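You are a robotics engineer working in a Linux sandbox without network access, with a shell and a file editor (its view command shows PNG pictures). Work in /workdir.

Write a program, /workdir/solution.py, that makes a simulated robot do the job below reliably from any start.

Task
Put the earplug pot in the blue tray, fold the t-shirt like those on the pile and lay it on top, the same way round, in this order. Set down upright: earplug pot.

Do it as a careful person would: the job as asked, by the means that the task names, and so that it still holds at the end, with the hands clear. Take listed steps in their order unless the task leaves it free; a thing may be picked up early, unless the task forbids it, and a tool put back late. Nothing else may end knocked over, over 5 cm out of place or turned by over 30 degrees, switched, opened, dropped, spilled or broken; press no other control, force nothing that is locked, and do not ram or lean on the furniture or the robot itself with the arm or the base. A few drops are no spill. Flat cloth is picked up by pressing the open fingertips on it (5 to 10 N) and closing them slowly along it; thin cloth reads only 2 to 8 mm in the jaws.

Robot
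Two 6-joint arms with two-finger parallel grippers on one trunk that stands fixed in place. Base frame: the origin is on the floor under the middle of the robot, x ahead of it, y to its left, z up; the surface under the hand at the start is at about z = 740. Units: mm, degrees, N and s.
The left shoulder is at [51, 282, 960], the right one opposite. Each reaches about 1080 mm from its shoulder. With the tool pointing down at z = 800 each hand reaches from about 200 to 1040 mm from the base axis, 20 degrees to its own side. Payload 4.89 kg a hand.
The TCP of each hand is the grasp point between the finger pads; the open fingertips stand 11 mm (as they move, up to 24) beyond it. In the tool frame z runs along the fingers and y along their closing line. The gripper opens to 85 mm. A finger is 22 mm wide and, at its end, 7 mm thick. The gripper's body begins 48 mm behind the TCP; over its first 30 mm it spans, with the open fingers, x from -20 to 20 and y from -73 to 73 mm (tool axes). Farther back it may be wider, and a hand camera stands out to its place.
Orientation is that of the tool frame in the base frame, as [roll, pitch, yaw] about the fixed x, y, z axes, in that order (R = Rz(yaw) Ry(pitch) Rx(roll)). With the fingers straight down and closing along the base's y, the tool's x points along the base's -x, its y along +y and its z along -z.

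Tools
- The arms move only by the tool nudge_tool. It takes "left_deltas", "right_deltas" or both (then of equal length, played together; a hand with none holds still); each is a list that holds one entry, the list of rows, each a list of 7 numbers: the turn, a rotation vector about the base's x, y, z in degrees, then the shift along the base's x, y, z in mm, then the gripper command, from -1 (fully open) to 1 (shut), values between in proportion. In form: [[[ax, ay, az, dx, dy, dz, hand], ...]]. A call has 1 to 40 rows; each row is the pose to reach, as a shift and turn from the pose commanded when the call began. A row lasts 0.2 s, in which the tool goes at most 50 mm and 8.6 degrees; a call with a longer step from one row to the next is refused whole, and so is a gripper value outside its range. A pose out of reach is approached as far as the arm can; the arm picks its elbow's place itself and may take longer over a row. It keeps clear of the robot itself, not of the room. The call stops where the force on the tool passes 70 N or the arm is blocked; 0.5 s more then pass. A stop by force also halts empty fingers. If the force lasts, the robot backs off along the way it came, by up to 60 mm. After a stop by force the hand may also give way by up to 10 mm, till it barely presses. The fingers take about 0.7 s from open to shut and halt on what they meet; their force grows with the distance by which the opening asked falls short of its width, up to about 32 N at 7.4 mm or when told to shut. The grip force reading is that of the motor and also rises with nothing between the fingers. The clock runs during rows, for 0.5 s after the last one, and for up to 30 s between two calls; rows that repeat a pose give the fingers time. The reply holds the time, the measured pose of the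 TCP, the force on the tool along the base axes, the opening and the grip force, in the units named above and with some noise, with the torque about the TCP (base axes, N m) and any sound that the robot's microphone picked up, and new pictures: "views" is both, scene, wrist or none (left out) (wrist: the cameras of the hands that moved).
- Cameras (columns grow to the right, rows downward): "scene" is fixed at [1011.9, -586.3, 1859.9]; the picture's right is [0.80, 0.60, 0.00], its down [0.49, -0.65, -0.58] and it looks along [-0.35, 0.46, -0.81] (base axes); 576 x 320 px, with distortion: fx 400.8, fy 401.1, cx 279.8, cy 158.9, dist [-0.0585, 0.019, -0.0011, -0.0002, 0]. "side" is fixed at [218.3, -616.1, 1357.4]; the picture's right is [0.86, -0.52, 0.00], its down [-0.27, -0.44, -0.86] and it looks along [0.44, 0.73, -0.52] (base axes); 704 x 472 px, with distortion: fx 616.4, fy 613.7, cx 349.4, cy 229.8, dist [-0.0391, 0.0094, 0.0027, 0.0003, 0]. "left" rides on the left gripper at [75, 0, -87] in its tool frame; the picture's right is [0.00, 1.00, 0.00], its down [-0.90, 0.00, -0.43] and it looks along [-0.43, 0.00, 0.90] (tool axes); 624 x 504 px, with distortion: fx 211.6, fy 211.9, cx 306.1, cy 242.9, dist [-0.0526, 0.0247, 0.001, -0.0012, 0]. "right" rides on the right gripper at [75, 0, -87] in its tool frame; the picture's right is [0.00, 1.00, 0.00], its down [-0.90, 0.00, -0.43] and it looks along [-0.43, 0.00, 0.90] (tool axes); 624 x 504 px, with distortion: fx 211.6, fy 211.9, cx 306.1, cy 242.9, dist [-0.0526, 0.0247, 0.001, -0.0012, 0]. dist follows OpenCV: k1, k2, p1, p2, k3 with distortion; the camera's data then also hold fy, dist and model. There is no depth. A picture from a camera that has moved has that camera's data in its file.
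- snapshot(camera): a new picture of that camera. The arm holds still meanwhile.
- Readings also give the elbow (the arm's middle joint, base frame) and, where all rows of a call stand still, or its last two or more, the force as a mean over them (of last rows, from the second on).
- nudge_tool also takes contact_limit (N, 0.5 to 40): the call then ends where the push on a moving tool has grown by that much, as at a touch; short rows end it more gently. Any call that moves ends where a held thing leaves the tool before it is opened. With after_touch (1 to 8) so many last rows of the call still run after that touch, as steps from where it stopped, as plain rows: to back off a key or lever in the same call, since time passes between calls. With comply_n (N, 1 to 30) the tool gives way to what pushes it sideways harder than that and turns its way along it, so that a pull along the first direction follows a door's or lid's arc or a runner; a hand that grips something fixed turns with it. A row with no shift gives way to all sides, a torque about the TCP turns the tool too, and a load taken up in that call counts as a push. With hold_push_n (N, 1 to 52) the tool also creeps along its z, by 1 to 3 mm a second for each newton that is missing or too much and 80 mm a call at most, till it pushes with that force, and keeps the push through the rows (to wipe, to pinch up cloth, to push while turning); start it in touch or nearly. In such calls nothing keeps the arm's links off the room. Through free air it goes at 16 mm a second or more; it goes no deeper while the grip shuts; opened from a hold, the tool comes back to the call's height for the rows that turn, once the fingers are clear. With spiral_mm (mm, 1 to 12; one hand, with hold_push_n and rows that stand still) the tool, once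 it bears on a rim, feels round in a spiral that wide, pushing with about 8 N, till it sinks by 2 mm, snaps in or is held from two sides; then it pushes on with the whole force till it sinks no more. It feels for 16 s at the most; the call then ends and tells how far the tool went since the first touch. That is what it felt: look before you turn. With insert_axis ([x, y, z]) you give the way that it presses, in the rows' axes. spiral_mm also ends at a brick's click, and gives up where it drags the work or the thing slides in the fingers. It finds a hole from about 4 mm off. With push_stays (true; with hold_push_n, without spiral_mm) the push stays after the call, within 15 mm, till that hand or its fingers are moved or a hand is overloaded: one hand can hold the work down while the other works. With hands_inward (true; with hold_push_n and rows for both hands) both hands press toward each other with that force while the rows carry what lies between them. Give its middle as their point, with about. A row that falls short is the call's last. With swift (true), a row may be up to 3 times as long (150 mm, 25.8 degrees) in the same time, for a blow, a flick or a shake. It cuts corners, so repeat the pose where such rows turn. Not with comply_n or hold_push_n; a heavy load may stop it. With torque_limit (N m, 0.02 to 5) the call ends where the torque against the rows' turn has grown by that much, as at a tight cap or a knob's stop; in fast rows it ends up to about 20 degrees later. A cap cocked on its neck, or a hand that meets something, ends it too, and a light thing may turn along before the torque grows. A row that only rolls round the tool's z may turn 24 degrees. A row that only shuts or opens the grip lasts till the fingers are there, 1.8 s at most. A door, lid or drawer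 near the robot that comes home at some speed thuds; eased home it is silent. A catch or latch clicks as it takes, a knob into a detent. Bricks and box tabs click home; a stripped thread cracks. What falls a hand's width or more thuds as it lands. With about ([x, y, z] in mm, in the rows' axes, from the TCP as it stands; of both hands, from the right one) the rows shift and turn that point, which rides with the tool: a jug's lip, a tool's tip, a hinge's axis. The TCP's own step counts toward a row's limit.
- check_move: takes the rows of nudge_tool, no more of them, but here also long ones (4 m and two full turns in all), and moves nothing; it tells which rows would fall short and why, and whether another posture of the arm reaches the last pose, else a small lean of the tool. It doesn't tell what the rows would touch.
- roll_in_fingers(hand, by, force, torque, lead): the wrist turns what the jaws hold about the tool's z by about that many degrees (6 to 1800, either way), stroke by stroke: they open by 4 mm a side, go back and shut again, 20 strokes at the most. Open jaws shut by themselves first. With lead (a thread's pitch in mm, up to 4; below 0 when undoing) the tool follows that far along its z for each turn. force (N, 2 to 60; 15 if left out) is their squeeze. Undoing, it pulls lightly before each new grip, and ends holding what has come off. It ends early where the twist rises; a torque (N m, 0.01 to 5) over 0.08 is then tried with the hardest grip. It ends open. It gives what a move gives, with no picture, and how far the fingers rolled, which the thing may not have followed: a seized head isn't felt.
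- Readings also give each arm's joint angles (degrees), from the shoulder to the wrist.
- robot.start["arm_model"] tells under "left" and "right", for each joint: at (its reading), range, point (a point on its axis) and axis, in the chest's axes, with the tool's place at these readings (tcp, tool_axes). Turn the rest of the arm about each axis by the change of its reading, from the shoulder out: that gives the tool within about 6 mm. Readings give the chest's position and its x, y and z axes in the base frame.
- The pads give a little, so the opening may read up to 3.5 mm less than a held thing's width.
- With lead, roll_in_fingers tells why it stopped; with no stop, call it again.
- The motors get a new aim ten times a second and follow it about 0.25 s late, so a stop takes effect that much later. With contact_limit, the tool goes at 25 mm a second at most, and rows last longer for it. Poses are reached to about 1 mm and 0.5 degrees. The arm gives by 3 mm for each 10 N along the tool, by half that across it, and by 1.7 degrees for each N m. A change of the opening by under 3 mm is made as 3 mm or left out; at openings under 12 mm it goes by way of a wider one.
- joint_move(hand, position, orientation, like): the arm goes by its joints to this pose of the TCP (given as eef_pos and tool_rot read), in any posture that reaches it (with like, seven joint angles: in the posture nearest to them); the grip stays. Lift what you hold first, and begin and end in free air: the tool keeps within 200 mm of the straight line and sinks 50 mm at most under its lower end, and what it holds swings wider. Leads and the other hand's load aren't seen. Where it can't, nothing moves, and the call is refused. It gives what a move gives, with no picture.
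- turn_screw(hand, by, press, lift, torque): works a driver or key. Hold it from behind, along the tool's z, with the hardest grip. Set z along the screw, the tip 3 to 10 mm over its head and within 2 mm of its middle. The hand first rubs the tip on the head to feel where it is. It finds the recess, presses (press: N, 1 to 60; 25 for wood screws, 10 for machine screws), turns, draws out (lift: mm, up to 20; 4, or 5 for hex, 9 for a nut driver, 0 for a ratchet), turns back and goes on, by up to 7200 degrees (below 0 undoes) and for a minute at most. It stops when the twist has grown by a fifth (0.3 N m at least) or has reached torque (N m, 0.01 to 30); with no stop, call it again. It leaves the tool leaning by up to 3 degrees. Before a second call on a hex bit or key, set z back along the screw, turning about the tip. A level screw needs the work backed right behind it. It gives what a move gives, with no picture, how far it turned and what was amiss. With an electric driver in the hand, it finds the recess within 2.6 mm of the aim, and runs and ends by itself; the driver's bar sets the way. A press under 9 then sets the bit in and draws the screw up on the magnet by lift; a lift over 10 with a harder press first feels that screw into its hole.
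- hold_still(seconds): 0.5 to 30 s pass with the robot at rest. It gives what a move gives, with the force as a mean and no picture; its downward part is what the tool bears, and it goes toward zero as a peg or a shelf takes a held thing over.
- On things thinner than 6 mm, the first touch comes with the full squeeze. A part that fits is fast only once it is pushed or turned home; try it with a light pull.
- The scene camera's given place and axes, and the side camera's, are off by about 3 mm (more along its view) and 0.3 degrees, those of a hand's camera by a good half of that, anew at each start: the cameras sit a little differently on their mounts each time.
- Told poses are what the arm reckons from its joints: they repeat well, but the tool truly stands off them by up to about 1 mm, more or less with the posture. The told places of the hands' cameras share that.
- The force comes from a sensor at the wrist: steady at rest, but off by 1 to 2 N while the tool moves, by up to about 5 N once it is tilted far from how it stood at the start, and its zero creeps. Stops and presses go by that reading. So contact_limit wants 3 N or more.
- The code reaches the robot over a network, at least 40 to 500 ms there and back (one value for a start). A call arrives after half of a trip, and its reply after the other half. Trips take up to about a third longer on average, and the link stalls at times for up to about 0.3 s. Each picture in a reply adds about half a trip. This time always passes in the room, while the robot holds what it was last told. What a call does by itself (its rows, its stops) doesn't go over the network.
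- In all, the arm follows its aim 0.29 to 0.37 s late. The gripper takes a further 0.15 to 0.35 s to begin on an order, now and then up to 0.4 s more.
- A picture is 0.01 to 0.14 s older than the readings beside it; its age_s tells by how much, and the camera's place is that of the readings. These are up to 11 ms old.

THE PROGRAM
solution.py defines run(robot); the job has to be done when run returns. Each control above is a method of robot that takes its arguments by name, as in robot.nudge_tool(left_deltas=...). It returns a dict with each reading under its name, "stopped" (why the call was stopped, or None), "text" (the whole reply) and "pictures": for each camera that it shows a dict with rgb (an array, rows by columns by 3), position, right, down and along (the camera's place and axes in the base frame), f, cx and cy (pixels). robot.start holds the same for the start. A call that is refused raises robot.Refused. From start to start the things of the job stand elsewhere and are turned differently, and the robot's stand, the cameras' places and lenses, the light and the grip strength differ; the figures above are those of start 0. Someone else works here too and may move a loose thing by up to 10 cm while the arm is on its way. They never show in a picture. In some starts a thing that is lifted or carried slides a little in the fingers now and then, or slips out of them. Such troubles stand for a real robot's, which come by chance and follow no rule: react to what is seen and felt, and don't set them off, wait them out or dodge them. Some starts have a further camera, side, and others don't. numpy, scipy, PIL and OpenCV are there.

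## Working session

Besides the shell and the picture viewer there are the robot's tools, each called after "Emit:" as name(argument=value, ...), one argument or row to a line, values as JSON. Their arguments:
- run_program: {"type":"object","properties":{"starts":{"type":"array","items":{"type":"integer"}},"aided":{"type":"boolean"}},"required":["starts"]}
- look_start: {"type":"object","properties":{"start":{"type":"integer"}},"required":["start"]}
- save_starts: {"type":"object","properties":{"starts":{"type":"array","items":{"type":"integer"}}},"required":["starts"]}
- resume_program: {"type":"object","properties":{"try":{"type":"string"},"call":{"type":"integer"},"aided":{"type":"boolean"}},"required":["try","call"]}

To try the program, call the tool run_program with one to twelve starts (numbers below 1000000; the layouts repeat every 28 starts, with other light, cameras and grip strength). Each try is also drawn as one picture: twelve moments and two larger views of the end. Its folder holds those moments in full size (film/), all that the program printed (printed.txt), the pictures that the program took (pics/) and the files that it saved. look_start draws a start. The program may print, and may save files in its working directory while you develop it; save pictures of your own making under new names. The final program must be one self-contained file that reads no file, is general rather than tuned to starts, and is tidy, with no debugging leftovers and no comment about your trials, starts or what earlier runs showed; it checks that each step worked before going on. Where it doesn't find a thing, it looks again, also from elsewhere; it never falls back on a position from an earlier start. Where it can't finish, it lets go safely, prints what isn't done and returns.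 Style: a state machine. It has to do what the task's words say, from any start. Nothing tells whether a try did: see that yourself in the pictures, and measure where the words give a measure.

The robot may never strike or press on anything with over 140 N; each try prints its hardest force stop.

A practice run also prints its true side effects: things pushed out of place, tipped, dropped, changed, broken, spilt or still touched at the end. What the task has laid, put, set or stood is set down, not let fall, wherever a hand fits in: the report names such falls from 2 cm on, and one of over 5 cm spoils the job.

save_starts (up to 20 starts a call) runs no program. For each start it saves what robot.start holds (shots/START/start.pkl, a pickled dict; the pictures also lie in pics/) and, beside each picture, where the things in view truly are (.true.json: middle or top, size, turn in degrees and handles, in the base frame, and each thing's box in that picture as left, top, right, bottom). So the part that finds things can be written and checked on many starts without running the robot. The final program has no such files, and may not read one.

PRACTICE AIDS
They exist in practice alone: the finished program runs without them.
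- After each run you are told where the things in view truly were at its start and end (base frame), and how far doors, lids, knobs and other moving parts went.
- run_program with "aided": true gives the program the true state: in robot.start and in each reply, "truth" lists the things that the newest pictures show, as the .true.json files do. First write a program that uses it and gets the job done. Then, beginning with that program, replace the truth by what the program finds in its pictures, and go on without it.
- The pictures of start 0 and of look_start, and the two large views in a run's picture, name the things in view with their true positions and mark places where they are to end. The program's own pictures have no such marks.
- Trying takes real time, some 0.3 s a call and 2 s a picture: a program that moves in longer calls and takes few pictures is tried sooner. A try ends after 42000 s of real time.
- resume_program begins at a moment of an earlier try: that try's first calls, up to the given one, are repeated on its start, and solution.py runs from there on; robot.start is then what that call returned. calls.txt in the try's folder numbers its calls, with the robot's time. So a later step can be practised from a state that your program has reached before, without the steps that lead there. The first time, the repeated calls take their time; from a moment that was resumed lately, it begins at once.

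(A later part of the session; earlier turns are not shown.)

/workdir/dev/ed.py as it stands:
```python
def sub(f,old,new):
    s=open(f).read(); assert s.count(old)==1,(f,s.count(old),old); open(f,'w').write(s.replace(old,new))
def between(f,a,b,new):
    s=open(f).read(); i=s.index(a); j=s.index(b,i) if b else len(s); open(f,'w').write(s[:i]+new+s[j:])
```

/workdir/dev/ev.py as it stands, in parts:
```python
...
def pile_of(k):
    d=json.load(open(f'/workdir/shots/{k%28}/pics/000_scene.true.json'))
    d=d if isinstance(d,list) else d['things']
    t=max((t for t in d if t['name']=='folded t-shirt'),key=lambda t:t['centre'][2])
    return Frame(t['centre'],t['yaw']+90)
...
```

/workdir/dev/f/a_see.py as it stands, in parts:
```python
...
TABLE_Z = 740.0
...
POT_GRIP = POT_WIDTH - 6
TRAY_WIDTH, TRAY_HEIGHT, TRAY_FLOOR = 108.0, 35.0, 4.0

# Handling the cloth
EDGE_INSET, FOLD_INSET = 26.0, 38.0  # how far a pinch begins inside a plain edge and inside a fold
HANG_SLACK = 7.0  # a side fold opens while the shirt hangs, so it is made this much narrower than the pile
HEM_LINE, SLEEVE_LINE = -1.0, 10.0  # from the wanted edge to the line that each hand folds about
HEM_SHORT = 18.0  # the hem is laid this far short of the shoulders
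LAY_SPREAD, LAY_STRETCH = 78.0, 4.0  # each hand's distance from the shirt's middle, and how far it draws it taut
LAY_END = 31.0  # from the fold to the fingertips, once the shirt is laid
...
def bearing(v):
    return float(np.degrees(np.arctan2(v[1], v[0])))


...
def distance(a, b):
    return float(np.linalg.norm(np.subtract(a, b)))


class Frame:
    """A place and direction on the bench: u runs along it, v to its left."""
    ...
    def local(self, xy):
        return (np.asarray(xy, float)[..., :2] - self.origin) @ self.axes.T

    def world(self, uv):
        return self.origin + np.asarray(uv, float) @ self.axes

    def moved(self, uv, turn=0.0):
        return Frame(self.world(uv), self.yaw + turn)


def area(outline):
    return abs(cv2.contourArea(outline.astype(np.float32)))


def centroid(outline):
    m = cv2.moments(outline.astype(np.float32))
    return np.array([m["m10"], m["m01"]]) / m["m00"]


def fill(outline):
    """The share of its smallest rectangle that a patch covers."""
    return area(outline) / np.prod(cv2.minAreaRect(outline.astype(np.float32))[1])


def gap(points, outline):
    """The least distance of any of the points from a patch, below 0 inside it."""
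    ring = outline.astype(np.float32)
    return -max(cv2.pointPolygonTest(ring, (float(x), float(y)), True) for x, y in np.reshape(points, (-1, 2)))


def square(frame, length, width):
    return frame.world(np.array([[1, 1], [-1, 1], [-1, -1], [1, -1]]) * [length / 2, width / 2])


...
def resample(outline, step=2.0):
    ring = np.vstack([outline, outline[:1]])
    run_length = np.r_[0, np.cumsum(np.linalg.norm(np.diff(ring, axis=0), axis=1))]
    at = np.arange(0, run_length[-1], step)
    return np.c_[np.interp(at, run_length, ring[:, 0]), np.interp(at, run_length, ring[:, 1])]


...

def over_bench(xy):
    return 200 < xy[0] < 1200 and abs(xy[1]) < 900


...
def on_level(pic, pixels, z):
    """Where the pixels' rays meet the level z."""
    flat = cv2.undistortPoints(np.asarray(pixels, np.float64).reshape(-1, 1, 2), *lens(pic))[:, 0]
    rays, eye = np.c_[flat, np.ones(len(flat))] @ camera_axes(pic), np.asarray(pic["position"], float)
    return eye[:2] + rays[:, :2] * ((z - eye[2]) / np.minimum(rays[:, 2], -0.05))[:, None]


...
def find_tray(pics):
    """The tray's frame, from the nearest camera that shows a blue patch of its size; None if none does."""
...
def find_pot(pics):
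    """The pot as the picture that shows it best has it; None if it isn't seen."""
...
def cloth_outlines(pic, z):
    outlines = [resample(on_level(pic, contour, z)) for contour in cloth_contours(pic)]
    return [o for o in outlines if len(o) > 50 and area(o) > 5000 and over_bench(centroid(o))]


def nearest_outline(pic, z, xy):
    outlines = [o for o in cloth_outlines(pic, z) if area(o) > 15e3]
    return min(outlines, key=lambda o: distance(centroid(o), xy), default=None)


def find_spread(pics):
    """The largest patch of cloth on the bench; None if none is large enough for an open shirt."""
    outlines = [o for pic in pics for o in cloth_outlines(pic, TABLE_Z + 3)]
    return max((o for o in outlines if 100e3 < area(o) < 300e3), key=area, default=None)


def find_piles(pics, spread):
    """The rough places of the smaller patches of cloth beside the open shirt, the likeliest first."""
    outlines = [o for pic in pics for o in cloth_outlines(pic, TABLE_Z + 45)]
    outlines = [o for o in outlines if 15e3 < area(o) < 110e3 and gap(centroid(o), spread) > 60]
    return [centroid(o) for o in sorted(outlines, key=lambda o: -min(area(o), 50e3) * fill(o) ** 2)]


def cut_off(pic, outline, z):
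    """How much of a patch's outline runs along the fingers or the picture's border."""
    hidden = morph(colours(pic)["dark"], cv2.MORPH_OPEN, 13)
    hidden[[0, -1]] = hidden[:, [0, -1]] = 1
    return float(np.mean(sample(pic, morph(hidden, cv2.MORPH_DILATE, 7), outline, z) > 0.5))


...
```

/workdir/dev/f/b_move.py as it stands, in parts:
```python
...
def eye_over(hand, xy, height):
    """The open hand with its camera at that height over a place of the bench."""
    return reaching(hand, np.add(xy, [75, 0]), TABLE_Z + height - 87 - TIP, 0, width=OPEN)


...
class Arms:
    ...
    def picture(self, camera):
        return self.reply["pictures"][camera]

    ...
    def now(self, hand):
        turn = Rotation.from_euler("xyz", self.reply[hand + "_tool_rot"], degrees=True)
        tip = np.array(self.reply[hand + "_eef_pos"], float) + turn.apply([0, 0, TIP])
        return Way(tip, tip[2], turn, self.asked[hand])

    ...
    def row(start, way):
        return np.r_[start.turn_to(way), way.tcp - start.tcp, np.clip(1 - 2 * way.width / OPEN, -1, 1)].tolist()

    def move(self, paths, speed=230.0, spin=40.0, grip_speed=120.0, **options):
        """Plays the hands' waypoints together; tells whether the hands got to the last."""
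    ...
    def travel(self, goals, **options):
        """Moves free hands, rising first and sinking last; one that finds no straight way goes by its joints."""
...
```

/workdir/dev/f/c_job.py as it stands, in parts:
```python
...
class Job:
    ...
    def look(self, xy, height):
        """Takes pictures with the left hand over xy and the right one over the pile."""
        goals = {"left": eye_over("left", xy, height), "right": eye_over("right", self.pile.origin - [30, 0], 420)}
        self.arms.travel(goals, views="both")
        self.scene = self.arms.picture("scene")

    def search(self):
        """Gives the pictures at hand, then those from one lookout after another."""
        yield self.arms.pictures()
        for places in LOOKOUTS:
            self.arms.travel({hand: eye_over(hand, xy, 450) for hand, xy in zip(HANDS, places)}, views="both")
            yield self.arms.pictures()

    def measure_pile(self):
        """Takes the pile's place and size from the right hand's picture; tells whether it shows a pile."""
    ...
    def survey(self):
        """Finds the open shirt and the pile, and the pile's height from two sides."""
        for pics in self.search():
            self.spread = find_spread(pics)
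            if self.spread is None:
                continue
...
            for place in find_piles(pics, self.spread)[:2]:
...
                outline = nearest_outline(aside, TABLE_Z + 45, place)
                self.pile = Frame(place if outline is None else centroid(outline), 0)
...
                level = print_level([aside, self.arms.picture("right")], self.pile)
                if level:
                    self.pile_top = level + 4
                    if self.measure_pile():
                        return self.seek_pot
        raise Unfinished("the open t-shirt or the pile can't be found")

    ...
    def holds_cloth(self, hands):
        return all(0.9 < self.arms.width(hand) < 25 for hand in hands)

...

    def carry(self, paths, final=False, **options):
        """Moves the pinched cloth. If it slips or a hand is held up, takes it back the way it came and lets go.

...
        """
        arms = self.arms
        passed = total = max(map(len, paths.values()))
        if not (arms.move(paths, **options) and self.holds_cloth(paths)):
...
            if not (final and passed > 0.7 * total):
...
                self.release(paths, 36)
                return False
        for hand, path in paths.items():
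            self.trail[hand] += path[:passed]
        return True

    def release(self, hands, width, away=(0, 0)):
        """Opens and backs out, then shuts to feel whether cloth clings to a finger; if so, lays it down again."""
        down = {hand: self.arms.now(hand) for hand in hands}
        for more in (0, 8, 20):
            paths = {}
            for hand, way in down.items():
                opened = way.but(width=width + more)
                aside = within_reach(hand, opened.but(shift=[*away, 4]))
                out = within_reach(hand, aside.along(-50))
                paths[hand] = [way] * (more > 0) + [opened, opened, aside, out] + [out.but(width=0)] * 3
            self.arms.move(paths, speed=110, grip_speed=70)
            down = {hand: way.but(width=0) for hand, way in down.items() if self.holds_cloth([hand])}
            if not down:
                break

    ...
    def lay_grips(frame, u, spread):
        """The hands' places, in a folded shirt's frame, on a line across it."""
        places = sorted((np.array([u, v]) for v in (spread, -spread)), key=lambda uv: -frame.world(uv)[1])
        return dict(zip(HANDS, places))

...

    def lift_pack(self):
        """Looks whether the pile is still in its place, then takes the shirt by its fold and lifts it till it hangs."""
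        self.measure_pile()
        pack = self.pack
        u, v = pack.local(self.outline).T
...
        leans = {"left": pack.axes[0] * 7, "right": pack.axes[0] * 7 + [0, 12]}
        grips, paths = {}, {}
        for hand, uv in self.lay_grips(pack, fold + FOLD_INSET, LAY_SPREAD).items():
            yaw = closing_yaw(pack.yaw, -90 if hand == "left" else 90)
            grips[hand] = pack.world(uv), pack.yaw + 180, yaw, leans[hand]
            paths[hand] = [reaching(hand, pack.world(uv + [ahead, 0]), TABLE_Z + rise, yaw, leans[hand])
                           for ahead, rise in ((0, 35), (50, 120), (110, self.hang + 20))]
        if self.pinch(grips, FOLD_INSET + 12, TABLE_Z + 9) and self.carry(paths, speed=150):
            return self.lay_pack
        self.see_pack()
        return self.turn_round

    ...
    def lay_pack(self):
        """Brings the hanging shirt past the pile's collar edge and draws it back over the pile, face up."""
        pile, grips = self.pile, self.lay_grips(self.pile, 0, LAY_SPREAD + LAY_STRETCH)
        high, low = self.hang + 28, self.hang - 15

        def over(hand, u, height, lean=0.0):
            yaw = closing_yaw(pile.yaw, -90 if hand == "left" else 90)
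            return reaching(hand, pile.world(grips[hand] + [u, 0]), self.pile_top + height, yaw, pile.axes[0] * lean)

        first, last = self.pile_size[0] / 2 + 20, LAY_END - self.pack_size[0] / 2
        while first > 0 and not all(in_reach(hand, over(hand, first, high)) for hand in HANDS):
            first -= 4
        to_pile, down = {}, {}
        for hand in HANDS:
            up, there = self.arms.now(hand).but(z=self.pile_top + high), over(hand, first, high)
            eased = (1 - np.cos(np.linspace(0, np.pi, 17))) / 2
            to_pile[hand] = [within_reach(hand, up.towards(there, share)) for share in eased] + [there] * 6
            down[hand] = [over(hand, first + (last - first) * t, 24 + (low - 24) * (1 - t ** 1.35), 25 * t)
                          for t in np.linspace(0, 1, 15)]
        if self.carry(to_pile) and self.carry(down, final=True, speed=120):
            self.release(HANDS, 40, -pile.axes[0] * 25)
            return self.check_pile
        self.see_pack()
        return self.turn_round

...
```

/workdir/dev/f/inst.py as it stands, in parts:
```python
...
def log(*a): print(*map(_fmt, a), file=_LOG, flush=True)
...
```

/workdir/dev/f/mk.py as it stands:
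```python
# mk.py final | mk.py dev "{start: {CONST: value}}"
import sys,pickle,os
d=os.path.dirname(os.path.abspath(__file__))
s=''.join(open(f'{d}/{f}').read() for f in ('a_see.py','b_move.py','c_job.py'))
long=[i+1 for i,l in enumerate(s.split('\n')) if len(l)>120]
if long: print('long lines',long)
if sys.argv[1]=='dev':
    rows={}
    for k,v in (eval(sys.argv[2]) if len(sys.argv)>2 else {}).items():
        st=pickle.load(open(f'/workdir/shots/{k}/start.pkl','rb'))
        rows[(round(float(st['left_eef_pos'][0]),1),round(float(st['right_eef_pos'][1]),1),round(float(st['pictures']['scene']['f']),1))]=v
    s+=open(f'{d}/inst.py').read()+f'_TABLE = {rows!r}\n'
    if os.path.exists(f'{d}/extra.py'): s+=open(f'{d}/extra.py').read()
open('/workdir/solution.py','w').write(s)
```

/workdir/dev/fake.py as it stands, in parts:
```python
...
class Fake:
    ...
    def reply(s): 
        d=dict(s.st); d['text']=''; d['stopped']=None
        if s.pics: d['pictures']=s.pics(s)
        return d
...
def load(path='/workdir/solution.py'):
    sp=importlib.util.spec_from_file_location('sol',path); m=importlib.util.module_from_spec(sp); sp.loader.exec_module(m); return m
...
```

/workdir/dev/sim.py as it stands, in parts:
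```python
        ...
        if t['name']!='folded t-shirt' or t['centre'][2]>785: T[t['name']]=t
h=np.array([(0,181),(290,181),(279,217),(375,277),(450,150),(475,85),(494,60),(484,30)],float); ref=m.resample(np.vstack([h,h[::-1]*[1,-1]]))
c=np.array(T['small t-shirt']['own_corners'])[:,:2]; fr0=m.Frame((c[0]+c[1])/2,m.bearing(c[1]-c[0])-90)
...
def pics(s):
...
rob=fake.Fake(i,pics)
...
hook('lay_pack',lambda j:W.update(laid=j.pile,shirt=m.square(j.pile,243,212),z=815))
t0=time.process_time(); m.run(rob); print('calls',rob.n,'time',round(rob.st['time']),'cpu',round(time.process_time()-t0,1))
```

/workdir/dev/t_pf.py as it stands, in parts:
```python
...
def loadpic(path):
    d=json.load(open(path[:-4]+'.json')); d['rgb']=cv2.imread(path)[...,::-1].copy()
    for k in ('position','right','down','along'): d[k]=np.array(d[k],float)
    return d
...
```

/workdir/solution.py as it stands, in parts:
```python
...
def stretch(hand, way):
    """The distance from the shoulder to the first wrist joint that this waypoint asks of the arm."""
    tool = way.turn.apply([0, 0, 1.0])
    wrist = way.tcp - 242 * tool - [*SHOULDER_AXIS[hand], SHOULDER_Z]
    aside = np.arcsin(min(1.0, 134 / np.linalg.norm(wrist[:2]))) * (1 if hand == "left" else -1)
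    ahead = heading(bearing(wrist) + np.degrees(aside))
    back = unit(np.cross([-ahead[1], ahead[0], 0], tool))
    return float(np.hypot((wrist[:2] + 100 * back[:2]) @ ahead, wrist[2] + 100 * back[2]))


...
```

View /workdir/dev/o.png

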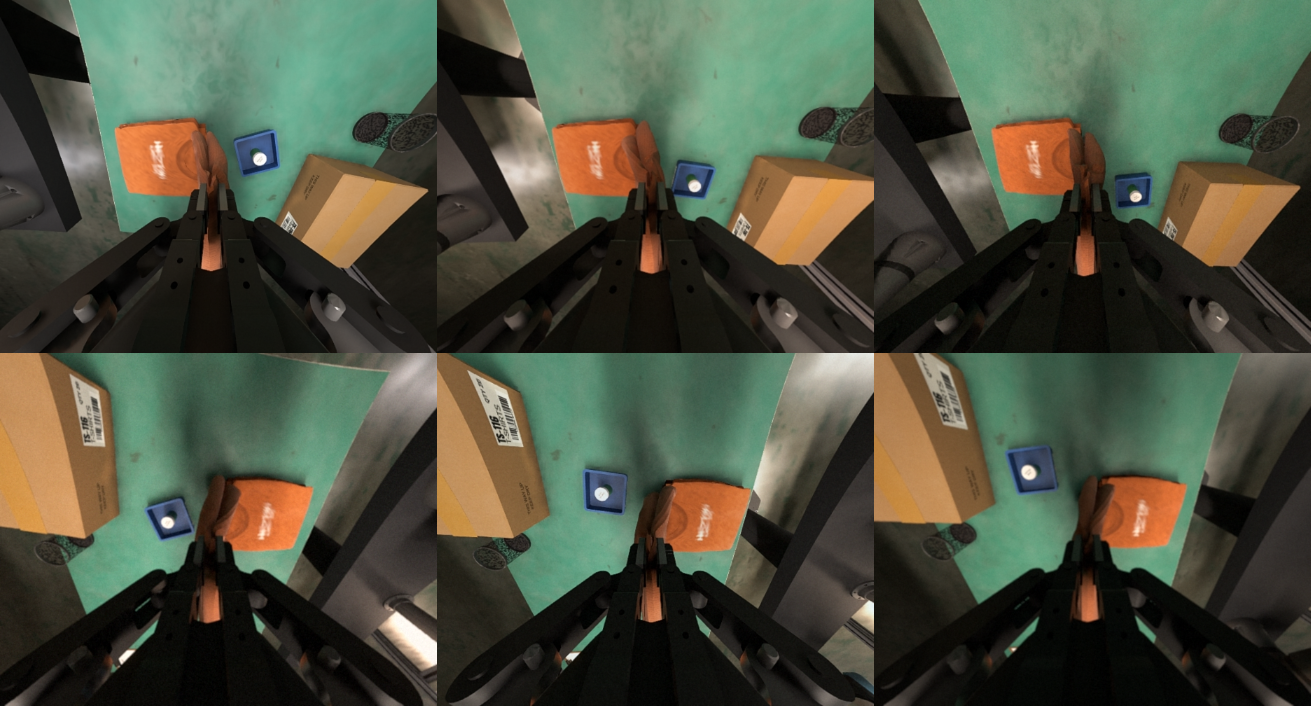

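```bash
cd /workdir/dev; cat > nk.py <<'EOF'
import fake,numpy as np,re,ev,glob,json,geo,sys
m=fake.load()
R=[]
def collar_middle(outline,frame):
    u,v=frame.local(outline).T
    front=(u>0)&(np.abs(v)<88); o=np.argsort(v[front]); at=np.arange(-85,86,1.0); e=np.interp(at,v[front][o],u[front][o])
    tips=[at[s*at>30][e[s*at>30].argmax()] for s in (1,-1)]
    def miss(c):
        d=np.arange(20,78); a,b=np.interp(c+d,at,e),np.interp(c-d,at,e); r=a-b
        return np.std(r-d*(r@d)/(d@d))
    return np.mean(tips),min(np.arange(-20,20.1,1),key=miss),tips
for run,ks in (('017',(56,57,58,59,60,62,64,65,66,40,69)),('016',(28,29,2,31,32,34,91,36,37,38,67,41))):
  for k in ks:
    L=open(f'/workdir/runs/{run}_start{k}/log.txt').read().split('\n'); P=ev.pile_of(k)
    i=L.index('== lift_pack'); pk=[l for l in L[:i] if l.startswith('pack') or l.startswith('turned')][-1]; o,yaw=eval(re.search(r'\[.*?\]',pk).group(0)),float(pk.split(']')[1].split()[0]); Q=m.Frame(o,yaw)
    fs=[f for f in sorted(glob.glob(f'/workdir/runs/{run}_start{k}/pics/*_left.png')) if abs(json.load(open(f.replace('.png','.json')))['position'][2]-1139)<8 and abs(json.load(open(f.replace('.png','.json')))['along'][1])<.2]
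    out=m.nearest_outline(geo.loadpic(fs[-1]),749,Q.origin); c=collar_middle(out,Q); tv=Q.local(ev.arr(pk,'nec'))[1]
    g=lambda l:np.array([eval(x) for x in re.findall(r'[lr] (\[.*?\])',l)])
    if run=='017':
        H=[l for l in L if l.startswith('hanging')]; f=next(l for l in L if l.startswith('final'))
        li=next(l for l in L if 'lift_pack/carry' in l); la=[l for l in L if 'lay_pack/carry' in l]
        a=-(Q.local(ev.arr(H[0],'nec'))[1]-Q.local(g(li)).mean(0)[1]); b=P.local(ev.arr(f,'nec'))[1]-P.local(g(la[1])).mean(0)[1]
        print(k,'true %.1f'%tv,'seen',c,'lift %.0f'%a,'final %.0f'%b); R.append((tv,c[0],c[1],a,b))
    else: print(k,'true %.1f'%tv,'seen',c)
print(np.corrcoef(np.array(R).T).round(2)[-1],np.std(R,0).round(1),np.mean(R,0).round(1))
EOF
python nk.py | sed 's/np.float64//g'
```

```text
56 true 5.9 seen ((9.0), (9.0), [(65.0), (-47.0)]) lift -13 final -10
57 true 6.9 seen ((7.0), (7.0), [(62.0), (-48.0)]) lift -3 final -0
58 true -2.0 seen ((-0.5), (0.0), [(56.0), (-57.0)]) lift 15 final 18
59 true 7.9 seen ((11.0), (10.0), [(67.0), (-45.0)]) lift -12 final -13
60 true 5.2 seen ((9.0), (9.0), [(65.0), (-47.0)]) lift -16 final -16
62 true 2.2 seen ((1.5), (1.0), [(58.0), (-55.0)]) lift 3 final 14
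64 true 4.4 seen ((3.0), (3.0), [(58.0), (-52.0)]) lift 2 final -1
65 true 2.2 seen ((2.0), (2.0), [(58.0), (-54.0)]) lift -1 final -4
66 true -0.5 seen ((0.0), (0.0), [(56.0), (-56.0)]) lift 9 final 6
40 true 6.7 seen ((8.0), (7.0), [(63.0), (-47.0)]) lift 8 final 3
69 true -0.5 seen ((3.0), (3.0), [(59.0), (-53.0)]) lift -3 final -1
28 true 4.3 seen ((3.5), (3.0), [(59.0), (-52.0)])
29 true 10.5 seen ((14.0), (14.0), [(68.0), (-40.0)])
2 true 1.1 seen ((-0.5), (0.0), [(55.0), (-56.0)])
31 true 1.5 seen ((0.5), (0.0), [(56.0), (-55.0)])
32 true 5.9 seen ((6.5), (6.0), [(62.0), (-49.0)])
34 true 5.7 seen ((9.0), (9.0), [(65.0), (-47.0)])
91 true 2.2 seen ((2.0), (1.0), [(58.0), (-54.0)])
36 true 1.9 seen ((4.0), (4.0), [(60.0), (-52.0)])
37 true 15.9 seen ((19.5), (19.0), [(76.0), (-37.0)])
38 true -0.2 seen ((1.5), (1.0), [(58.0), (-55.0)])
67 true 4.9 seen ((2.5), (3.0), [(58.0), (-53.0)])
41 true 2.5 seen ((2.5), (3.0), [(59.0), (-54.0)])
[-0.64 -0.79 -0.81  0.91  1.  ] [ 3.2  3.9  3.6  9.3 10. ] [ 3.5  4.8  4.6 -1.1 -0.6]
```

```bash
cd /workdir/dev; python - <<'EOF'
from ed import *
sub('f/a_see.py','''def over_bench(xy):''','''def collar_offset(outline, frame):
    """How far left of the middle the collar, whose two points stand out most, lies on a folded shirt's front edge."""
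    u, v = frame.local(outline).T
    zones = (np.abs(v - at) < 28 for at in (57, -57))
    return float(np.mean([v[zone][u[zone].argmax()] for zone in zones]))


def over_bench(xy):''')
sub('f/a_see.py','HANG_SLACK = 7.0','HANG_SLACK = 6.0')
sub('f/a_see.py','LAY_SPREAD, LAY_STRETCH = 78.0, 4.0','LAY_SPREAD, LAY_STRETCH = 78.0, 3.0')
sub('f/c_job.py',' for share in eased] + [there] * 6',' for share in eased] + [there]')
between('f/c_job.py','    def carry(self','    def release(','''    def carry(self, paths, final=False, **options):
        """Moves the pinched cloth, leaving out waypoints that a hand falls short of; tells whether it got there.

        If the cloth slips or a hand is held up, takes it back the way it came and lets go.
        A final move, one that ends with letting go, counts as made once most of it is.
        """
        arms, first, total = self.arms, 0, max(map(len, paths.values()))
        while first < total:
            arms.move({hand: path[first:] for hand, path in paths.items()}, **options)
            away = [[distance(way.tip, arms.now(hand).tip) for way in path] for hand, path in paths.items()]
            passed = int(np.sum(away, axis=0).argmin())
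            if arms.reply["stopped"] or not self.holds_cloth(paths):
                if final and passed > 0.7 * total:
                    break
                arms.move({hand: (self.trail[hand] + path[:passed])[::-1] for hand, path in paths.items()}, speed=150)
                self.release(paths, 36)
                return False
            first = max(first, passed) + 2
        for hand, path in paths.items():
            self.trail[hand] += path
        return True

''')
between('f/c_job.py','    def lift_pack(self','        leans = {','''    def lift_pack(self):
        """Looks whether the pile is still in its place, then takes the shirt by its fold and lifts it till it hangs.

        The hands take it square to the line from the fold's middle to the collar, so that it hangs straight.
        """
        self.measure_pile()
        u, v = self.pack.local(self.outline).T
        fold = np.mean([np.median(u[(u < 0) & (np.abs(v - at) < 10)]) for at in (LAY_SPREAD, -LAY_SPREAD)])
        skew = bearing((self.pack_size[0], collar_offset(self.outline, self.pack) - COLLAR_PLAY))
        pack = self.pack.moved((fold, 0), np.clip(skew, -4, 4))
''')
sub('f/c_job.py','self.lay_grips(pack, fold + FOLD_INSET, LAY_SPREAD)','self.lay_grips(pack, FOLD_INSET, LAY_SPREAD)')
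sub('f/c_job.py',' - COLLAR_PLAY','')
EOF
cat > sim2.py <<'EOF'
"""Dry run of sim.py on a randomly changed layout, following the joints along every row."""
import sys,re,numpy as np
src=open('sim.py').read()
seed=int(sys.argv[2])
src=src.replace("h=np.array([(0,181)","""rng=np.random.default_rng(seed)
if seed:
    while True:
        sh=m.Frame((rng.uniform(320,505),rng.uniform(150,370)),rng.uniform(-5,5)); pl=m.Frame((rng.uniform(475,650),rng.uniform(-380,-105)),rng.uniform(-15,8))
        tr=np.array([rng.uniform(690,925),rng.uniform(-380,-95)]); po=np.array([rng.uniform(630,935),rng.uniform(-245,60)])
        hh=np.array([(0,181),(290,181),(279,217),(375,277),(450,150),(475,85),(494,60),(484,30)],float); S=sh.world(np.vstack([hh,hh[::-1]*[1,-1]])); PL=m.square(pl,244,215); TR=m.square(m.Frame(tr,0),125,125)
        if m.gap(m.resample(PL),S)>45 and m.gap(m.resample(TR),S)>45 and m.gap(m.resample(TR),PL)>15 and min(m.gap(po,S),m.gap(po,PL),m.gap(po,TR))>40 and pl.origin[0]-122>sh.origin[0]-60 and pl.origin[0]<sh.origin[0]+190: break
    T['small t-shirt']['own_corners']=[[*sh.world((0,-181)),742],[*sh.world((0,181)),742]]
    T['folded t-shirt'].update(centre=[*pl.origin,792],yaw=pl.yaw-90); T['tray']['top']=[*tr,744]; T['earplug pot']['centre']=[*po,766]
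    print(seed,'hem',sh.origin.round(),round(sh.yaw),'pile',pl.origin.round(),round(pl.yaw),end=' ')
h=np.array([(0,181)""")
src=src.replace("J=m.Job","""rob.start=dict(rob.start,pictures=pics(rob))
class Arm:
    def __init__(s,h):
        a=rob.start['arm_model'][h]; k=[0,1,3,4,5,6]; s.h=h
        s.q0=np.array(a['at'])[k]; s.q=s.q0.copy(); s.rg=np.array(a['range'])[k]; s.p=np.array(a['point'])[k]+[0,0,960]; s.ax=np.array(a['axis'])[k]; s.ax/=np.linalg.norm(s.ax,axis=1)[:,None]
        s.t=np.array(a['tcp'])+[0,0,960]; s.R=np.array(a['tool_axes']).T
    def fk(s,q):
        M,t,Jp,Ja=np.eye(3),np.zeros(3),[],[]
        for p,a,d in zip(s.p,s.ax,np.radians(q-s.q0)):
            Jp.append(M@p+t); Ja.append(M@a); r=cv2.Rodrigues(a*d)[0]; t=t+M@(p-r@p); M=M@r
        return M@s.t+t,M@s.R,np.array(Jp),np.array(Ja)
    def go(s,pos,rot):
        q=s.q.copy()
        for _ in range(25):
            p,r,Jp,Ja=s.fk(q); e=np.r_[pos-p,200*cv2.Rodrigues(rot@r.T)[0][:,0]]
            if np.abs(e).max()<.2: break
            Jm=np.c_[np.cross(Ja,p-Jp),200*Ja].T; q=q+np.degrees(np.linalg.solve(Jm.T@Jm+25*np.eye(6),Jm.T@e))
        s.q=q; mg=np.minimum(q-s.rg[:,0],s.rg[:,1]-q); mg[4]=min(mg[4],abs(q[4])-15); mg[2]=min(q[2]-12,164-q[2])
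        return np.abs(e).max(),mg
AR={h:Arm(h) for h in m.HANDS}; BAD={}
_n=rob.nudge_tool
def tracked(**k):
    f=sys._getframe(); names=[]
    while f:
        if isinstance(f.f_locals.get('self'),m.Job) and f.f_code.co_name!='new': names.append(f.f_code.co_name)
        f=f.f_back
    for h in m.HANDS:
        for r in k.get(h+'_deltas',[[]])[0]:
            e,mg=AR[h].go(np.add(rob.st[h+'_eef_pos'],r[3:6]),(R.from_rotvec(r[:3],degrees=True)*R.from_euler('xyz',rob.st[h+'_tool_rot'],degrees=True)).as_matrix())
            if e>1 or mg.min()<4: BAD[('/'.join(names[::-1]),h[0],int(mg.argmin())+1)]=(round(e),round(AR[h].q[mg.argmin()]))
    return _n(**k)
rob.nudge_tool=tracked
J=m.Job""")
src=src.replace("print('calls',rob.n,'time',round(rob.st['time']),'cpu',round(time.process_time()-t0,1))","print('   BAD',BAD) if BAD else None")
exec(src)
EOF
python f/mk.py dev; nproc; for k in 0 1 2 3 4 5 6 7 8 9 10 11 12 13; do echo -n "$k "; python sim2.py $k 0 2>&1 | tail -3; done
```

```text
2
0 Done.
1 Done.
2 Done.
3 Done.
4 Done.
5 Done.
6 Done.
7 Done.
8 Done.
9 Done.
10 Done.
11 Done.
12 Done.
13 Done.
```

```bash
cd /workdir/dev; (for s in $(seq 1 2 90); do python sim2.py $((s%14)) $s 2>&1 | tail -4 | tr '\n' ' '; echo; done > r1.txt) & (for s in $(seq 2 2 90); do python sim2.py $((s%14)) $s 2>&1 | tail -4 | tr '\n' ' '; echo; done > r2.txt); wait; cat r1.txt r2.txt | grep -c "Done. $"; cat r1.txt r2.txt | grep -v "Done. $" | cut -c1-330 | head -30
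```

```text
89
45 hem [330. 176.] 2 pile [ 483. -187.] -5 Stopped: the open t-shirt or the pile can't be found Not done: putting the earplug pot in the blue tray; folding the t-shirt; laying the t-shirt neatly on the pile. 
```

```bash
cd /workdir/dev; python sim2.py 3 45 >/dev/null; grep -v "^  *File\|^    \|Traceback" log.txt | cut -c1-170 | head -14; python - <<'EOF'
import fake,json,glob,numpy as np,ev
m=fake.load()
hh=np.array([(0,181),(290,181),(279,217),(375,277),(450,150),(475,85),(494,60),(484,30)],float)
for k in range(14):
    T={t['name']:t for f in glob.glob(f'/workdir/shots/{k}/pics/*.true.json') for t in json.load(open(f))['things']}
    c=np.array(T['small t-shirt']['own_corners'])[:,:2]; sh=m.Frame((c[0]+c[1])/2,m.bearing(c[1]-c[0])-90); S=sh.world(np.vstack([hh,hh[::-1]*[1,-1]]))
    PL=m.square(ev.pile_of(k),244,215); TR=m.square(m.Frame(T['tray']['top'],T['tray']['yaw']),108,108); po=T['earplug pot']['centre'][:2]
    print(k,[round(x) for x in (m.gap(m.resample(PL),S),m.gap(m.resample(TR),S),m.gap(m.resample(TR),PL),m.gap(po,S),m.gap(po,PL),m.gap(po,TR))],end=' ')
EOF
sed 's/way.tcp - 242/way.tcp - 142/' -i /workdir/solution.py; python sim2.py 5 0; python f/mk.py dev
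```

```text
variant {}
== survey
  t=2.4 (0) survey/search: l [675,520,1079] d[0,0,0] s638 F[0.0,0.0,0.0] w85.0 g0.0 | r [775,-200,1079] d[0,0,0] s743 F[0.0,0.0,0.0] w85.0 g0.0  
  t=5.2 (0) survey/search: l [775,200,1079] d[0,0,0] s743 F[0.0,0.0,0.0] w85.0 g0.0 | r [875,-350,1079] d[0,0,0] s790 F[0.0,0.0,0.0] w85.0 g0.0  
  t=7.8 (0) survey/search: l [875,350,1079] d[0,0,0] s790 F[0.0,0.0,0.0] w85.0 g0.0 | r [575,-300,1079] d[0,0,0] s564 F[0.0,0.0,0.0] w85.0 g0.0  
  t=10.4 (0) survey/search: l [575,300,1079] d[0,0,0] s564 F[0.0,0.0,0.0] w85.0 g0.0 | r [725,-550,1079] d[0,0,0] s683 F[0.0,0.0,0.0] w85.0 g0.0  
sol.Unfinished: the open t-shirt or the pile can't be found

== let_go
  t=11.8 (1) let_go: l [575,300,1079] d[0,0,0] s564 F[0.0,0.0,0.0] w85.0 g0.0 | r [725,-550,1079] d[0,0,0] s683 F[0.0,0.0,0.0] w85.0 g0.0  
0 [161, 136, 66, 101, 202, 65] 1 [177, 237, 41, 94, 214, 160] 2 [138, 205, 80, 108, 98, 97] 3 [184, 76, 174, 130, 62, 167] 4 [62, 184, 96, 104, 133, 83] 5 [137, 141, 45, 233, 288, 113] 6 [181, 191, 43, 52, 220, 164] 7 [89, 156, 38, 115, 195, 98] 8 [143, 73, 69, 48, 132, 156] 9 [114, 130, 91, 113, 158, 72] 10 [212, 43, 159, 140, 94, 169] 11 [132, 154, 80, 87, 70, 198] 12 [134, 191, 80, 58, 77, 166] 13 [170, 198, 48, 120, 115, 77] Done.
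   BAD {('lay_pack/carry', 'l', 3): (0, -86), ('lay_pack/release', 'l', 3): (0, -87), ('check_pile/look', 'l', 3): (0, -73)}
```

```bash
cd /workdir/dev; python - <<'EOF'
from ed import *
between('f/a_see.py','def find_spread(pics):','def cut_off(','''def find_piles(pics):
    """Pairs of a smaller patch of cloth, by its rough place, and an open shirt's outline beside it, likeliest first."""
    spreads = [o for pic in pics for o in cloth_outlines(pic, TABLE_Z + 3) if PILE_AREA < area(o) < 3 * PILE_AREA]
    piles = [o for pic in pics for o in cloth_outlines(pic, TABLE_Z + 45) if 15e3 < area(o) < PILE_AREA]
    pairs = []
    for pile in sorted(piles, key=lambda o: -min(area(o), 50e3) * fill(o) ** 2):
        beside = [spread for spread in spreads if gap(centroid(pile), spread) > 60]
        if beside:
            pairs.append((centroid(pile), max(beside, key=area)))
    return pairs


''')
sub('f/a_see.py','''TRAY_WIDTH, TRAY_HEIGHT, TRAY_FLOOR = 108.0, 35.0, 4.0
''','''TRAY_WIDTH, TRAY_HEIGHT, TRAY_FLOOR = 108.0, 35.0, 4.0
PILE_AREA = 100e3  # a pile shows smaller than this, an open shirt larger
''')
between('f/c_job.py','''            self.spread = find_spread(pics)''','''                self.look(self.eye, 520)''','''            for place, self.spread in find_piles(pics)[:2]:
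                self.eye = np.array([self.spread[:, 0].max() - 310, centroid(self.spread)[1]])
                self.arms.travel({"right": eye_over("right", place - [30, 160], 420)}, views="wrist")
                aside = self.arms.picture("right")
                outline = nearest_outline(aside, TABLE_Z + 45, place)
                self.pile = Frame(centroid(outline) if outline is not None and area(outline) < PILE_AREA else place, 0)
''')
EOF
python f/mk.py dev; cat > t_all.py <<'EOF'
import glob,json,os,fake,numpy as np
from geo import load
m=fake.load(); n=0
for i in sorted(int(d) for d in os.listdir('/workdir/shots')):
    T={}
    for f in glob.glob(f'/workdir/shots/{i}/pics/*.true.json'):
        for t in json.load(open(f))['things']:
            if t['name']!='folded t-shirt' or t['centre'][2]>785: T[t['name']]=t
    P=load(i)['pictures']; c=np.array(T['folded t-shirt']['centre'][:2]); n+=1
    for pics in ([P[c] for c in ('scene','left','right')],list(P.values())):
        bad=[]; pl=m.find_piles(pics)
        if not pl: print(i,'none'); continue
        sp=pl[0][1]; e=np.linalg.norm(m.centroid(sp)-T['small t-shirt']['centre'][:2])
        if e>25: bad+=['shirt',round(e),round(m.area(sp)/1e3)]
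        if np.linalg.norm(pl[0][0]-c)>45: bad+=['pile',[np.round(q[0]-c) for q in pl]]
        q=m.find_pot(pics)
        if q is None or np.linalg.norm(q.xy-T['earplug pot']['centre'][:2])>14 or not q.stands: bad+=['pot',q and (np.round(q.xy-T['earplug pot']['centre'][:2]),q.lying)]
        tr=m.find_tray(pics)
        if tr is None or np.linalg.norm(tr.origin-T['tray']['top'][:2])>12: bad+=['tray',tr and np.round(tr.origin-T['tray']['top'][:2])]
        if bad: print(i,len(pics),*bad)
print(n)
EOF
python t_all.py 2>&1 | tail -20; python sim2.py 3 45
```

```text
12 3 shirt 42 180
32 3 shirt 25 177
38 3 pot (array([ -3., -21.]), None)
63 3 shirt 26 171
84 3 shirt 44 150
54
45 hem [330. 176.] 2 pile [ 483. -187.] -5 Done.
```

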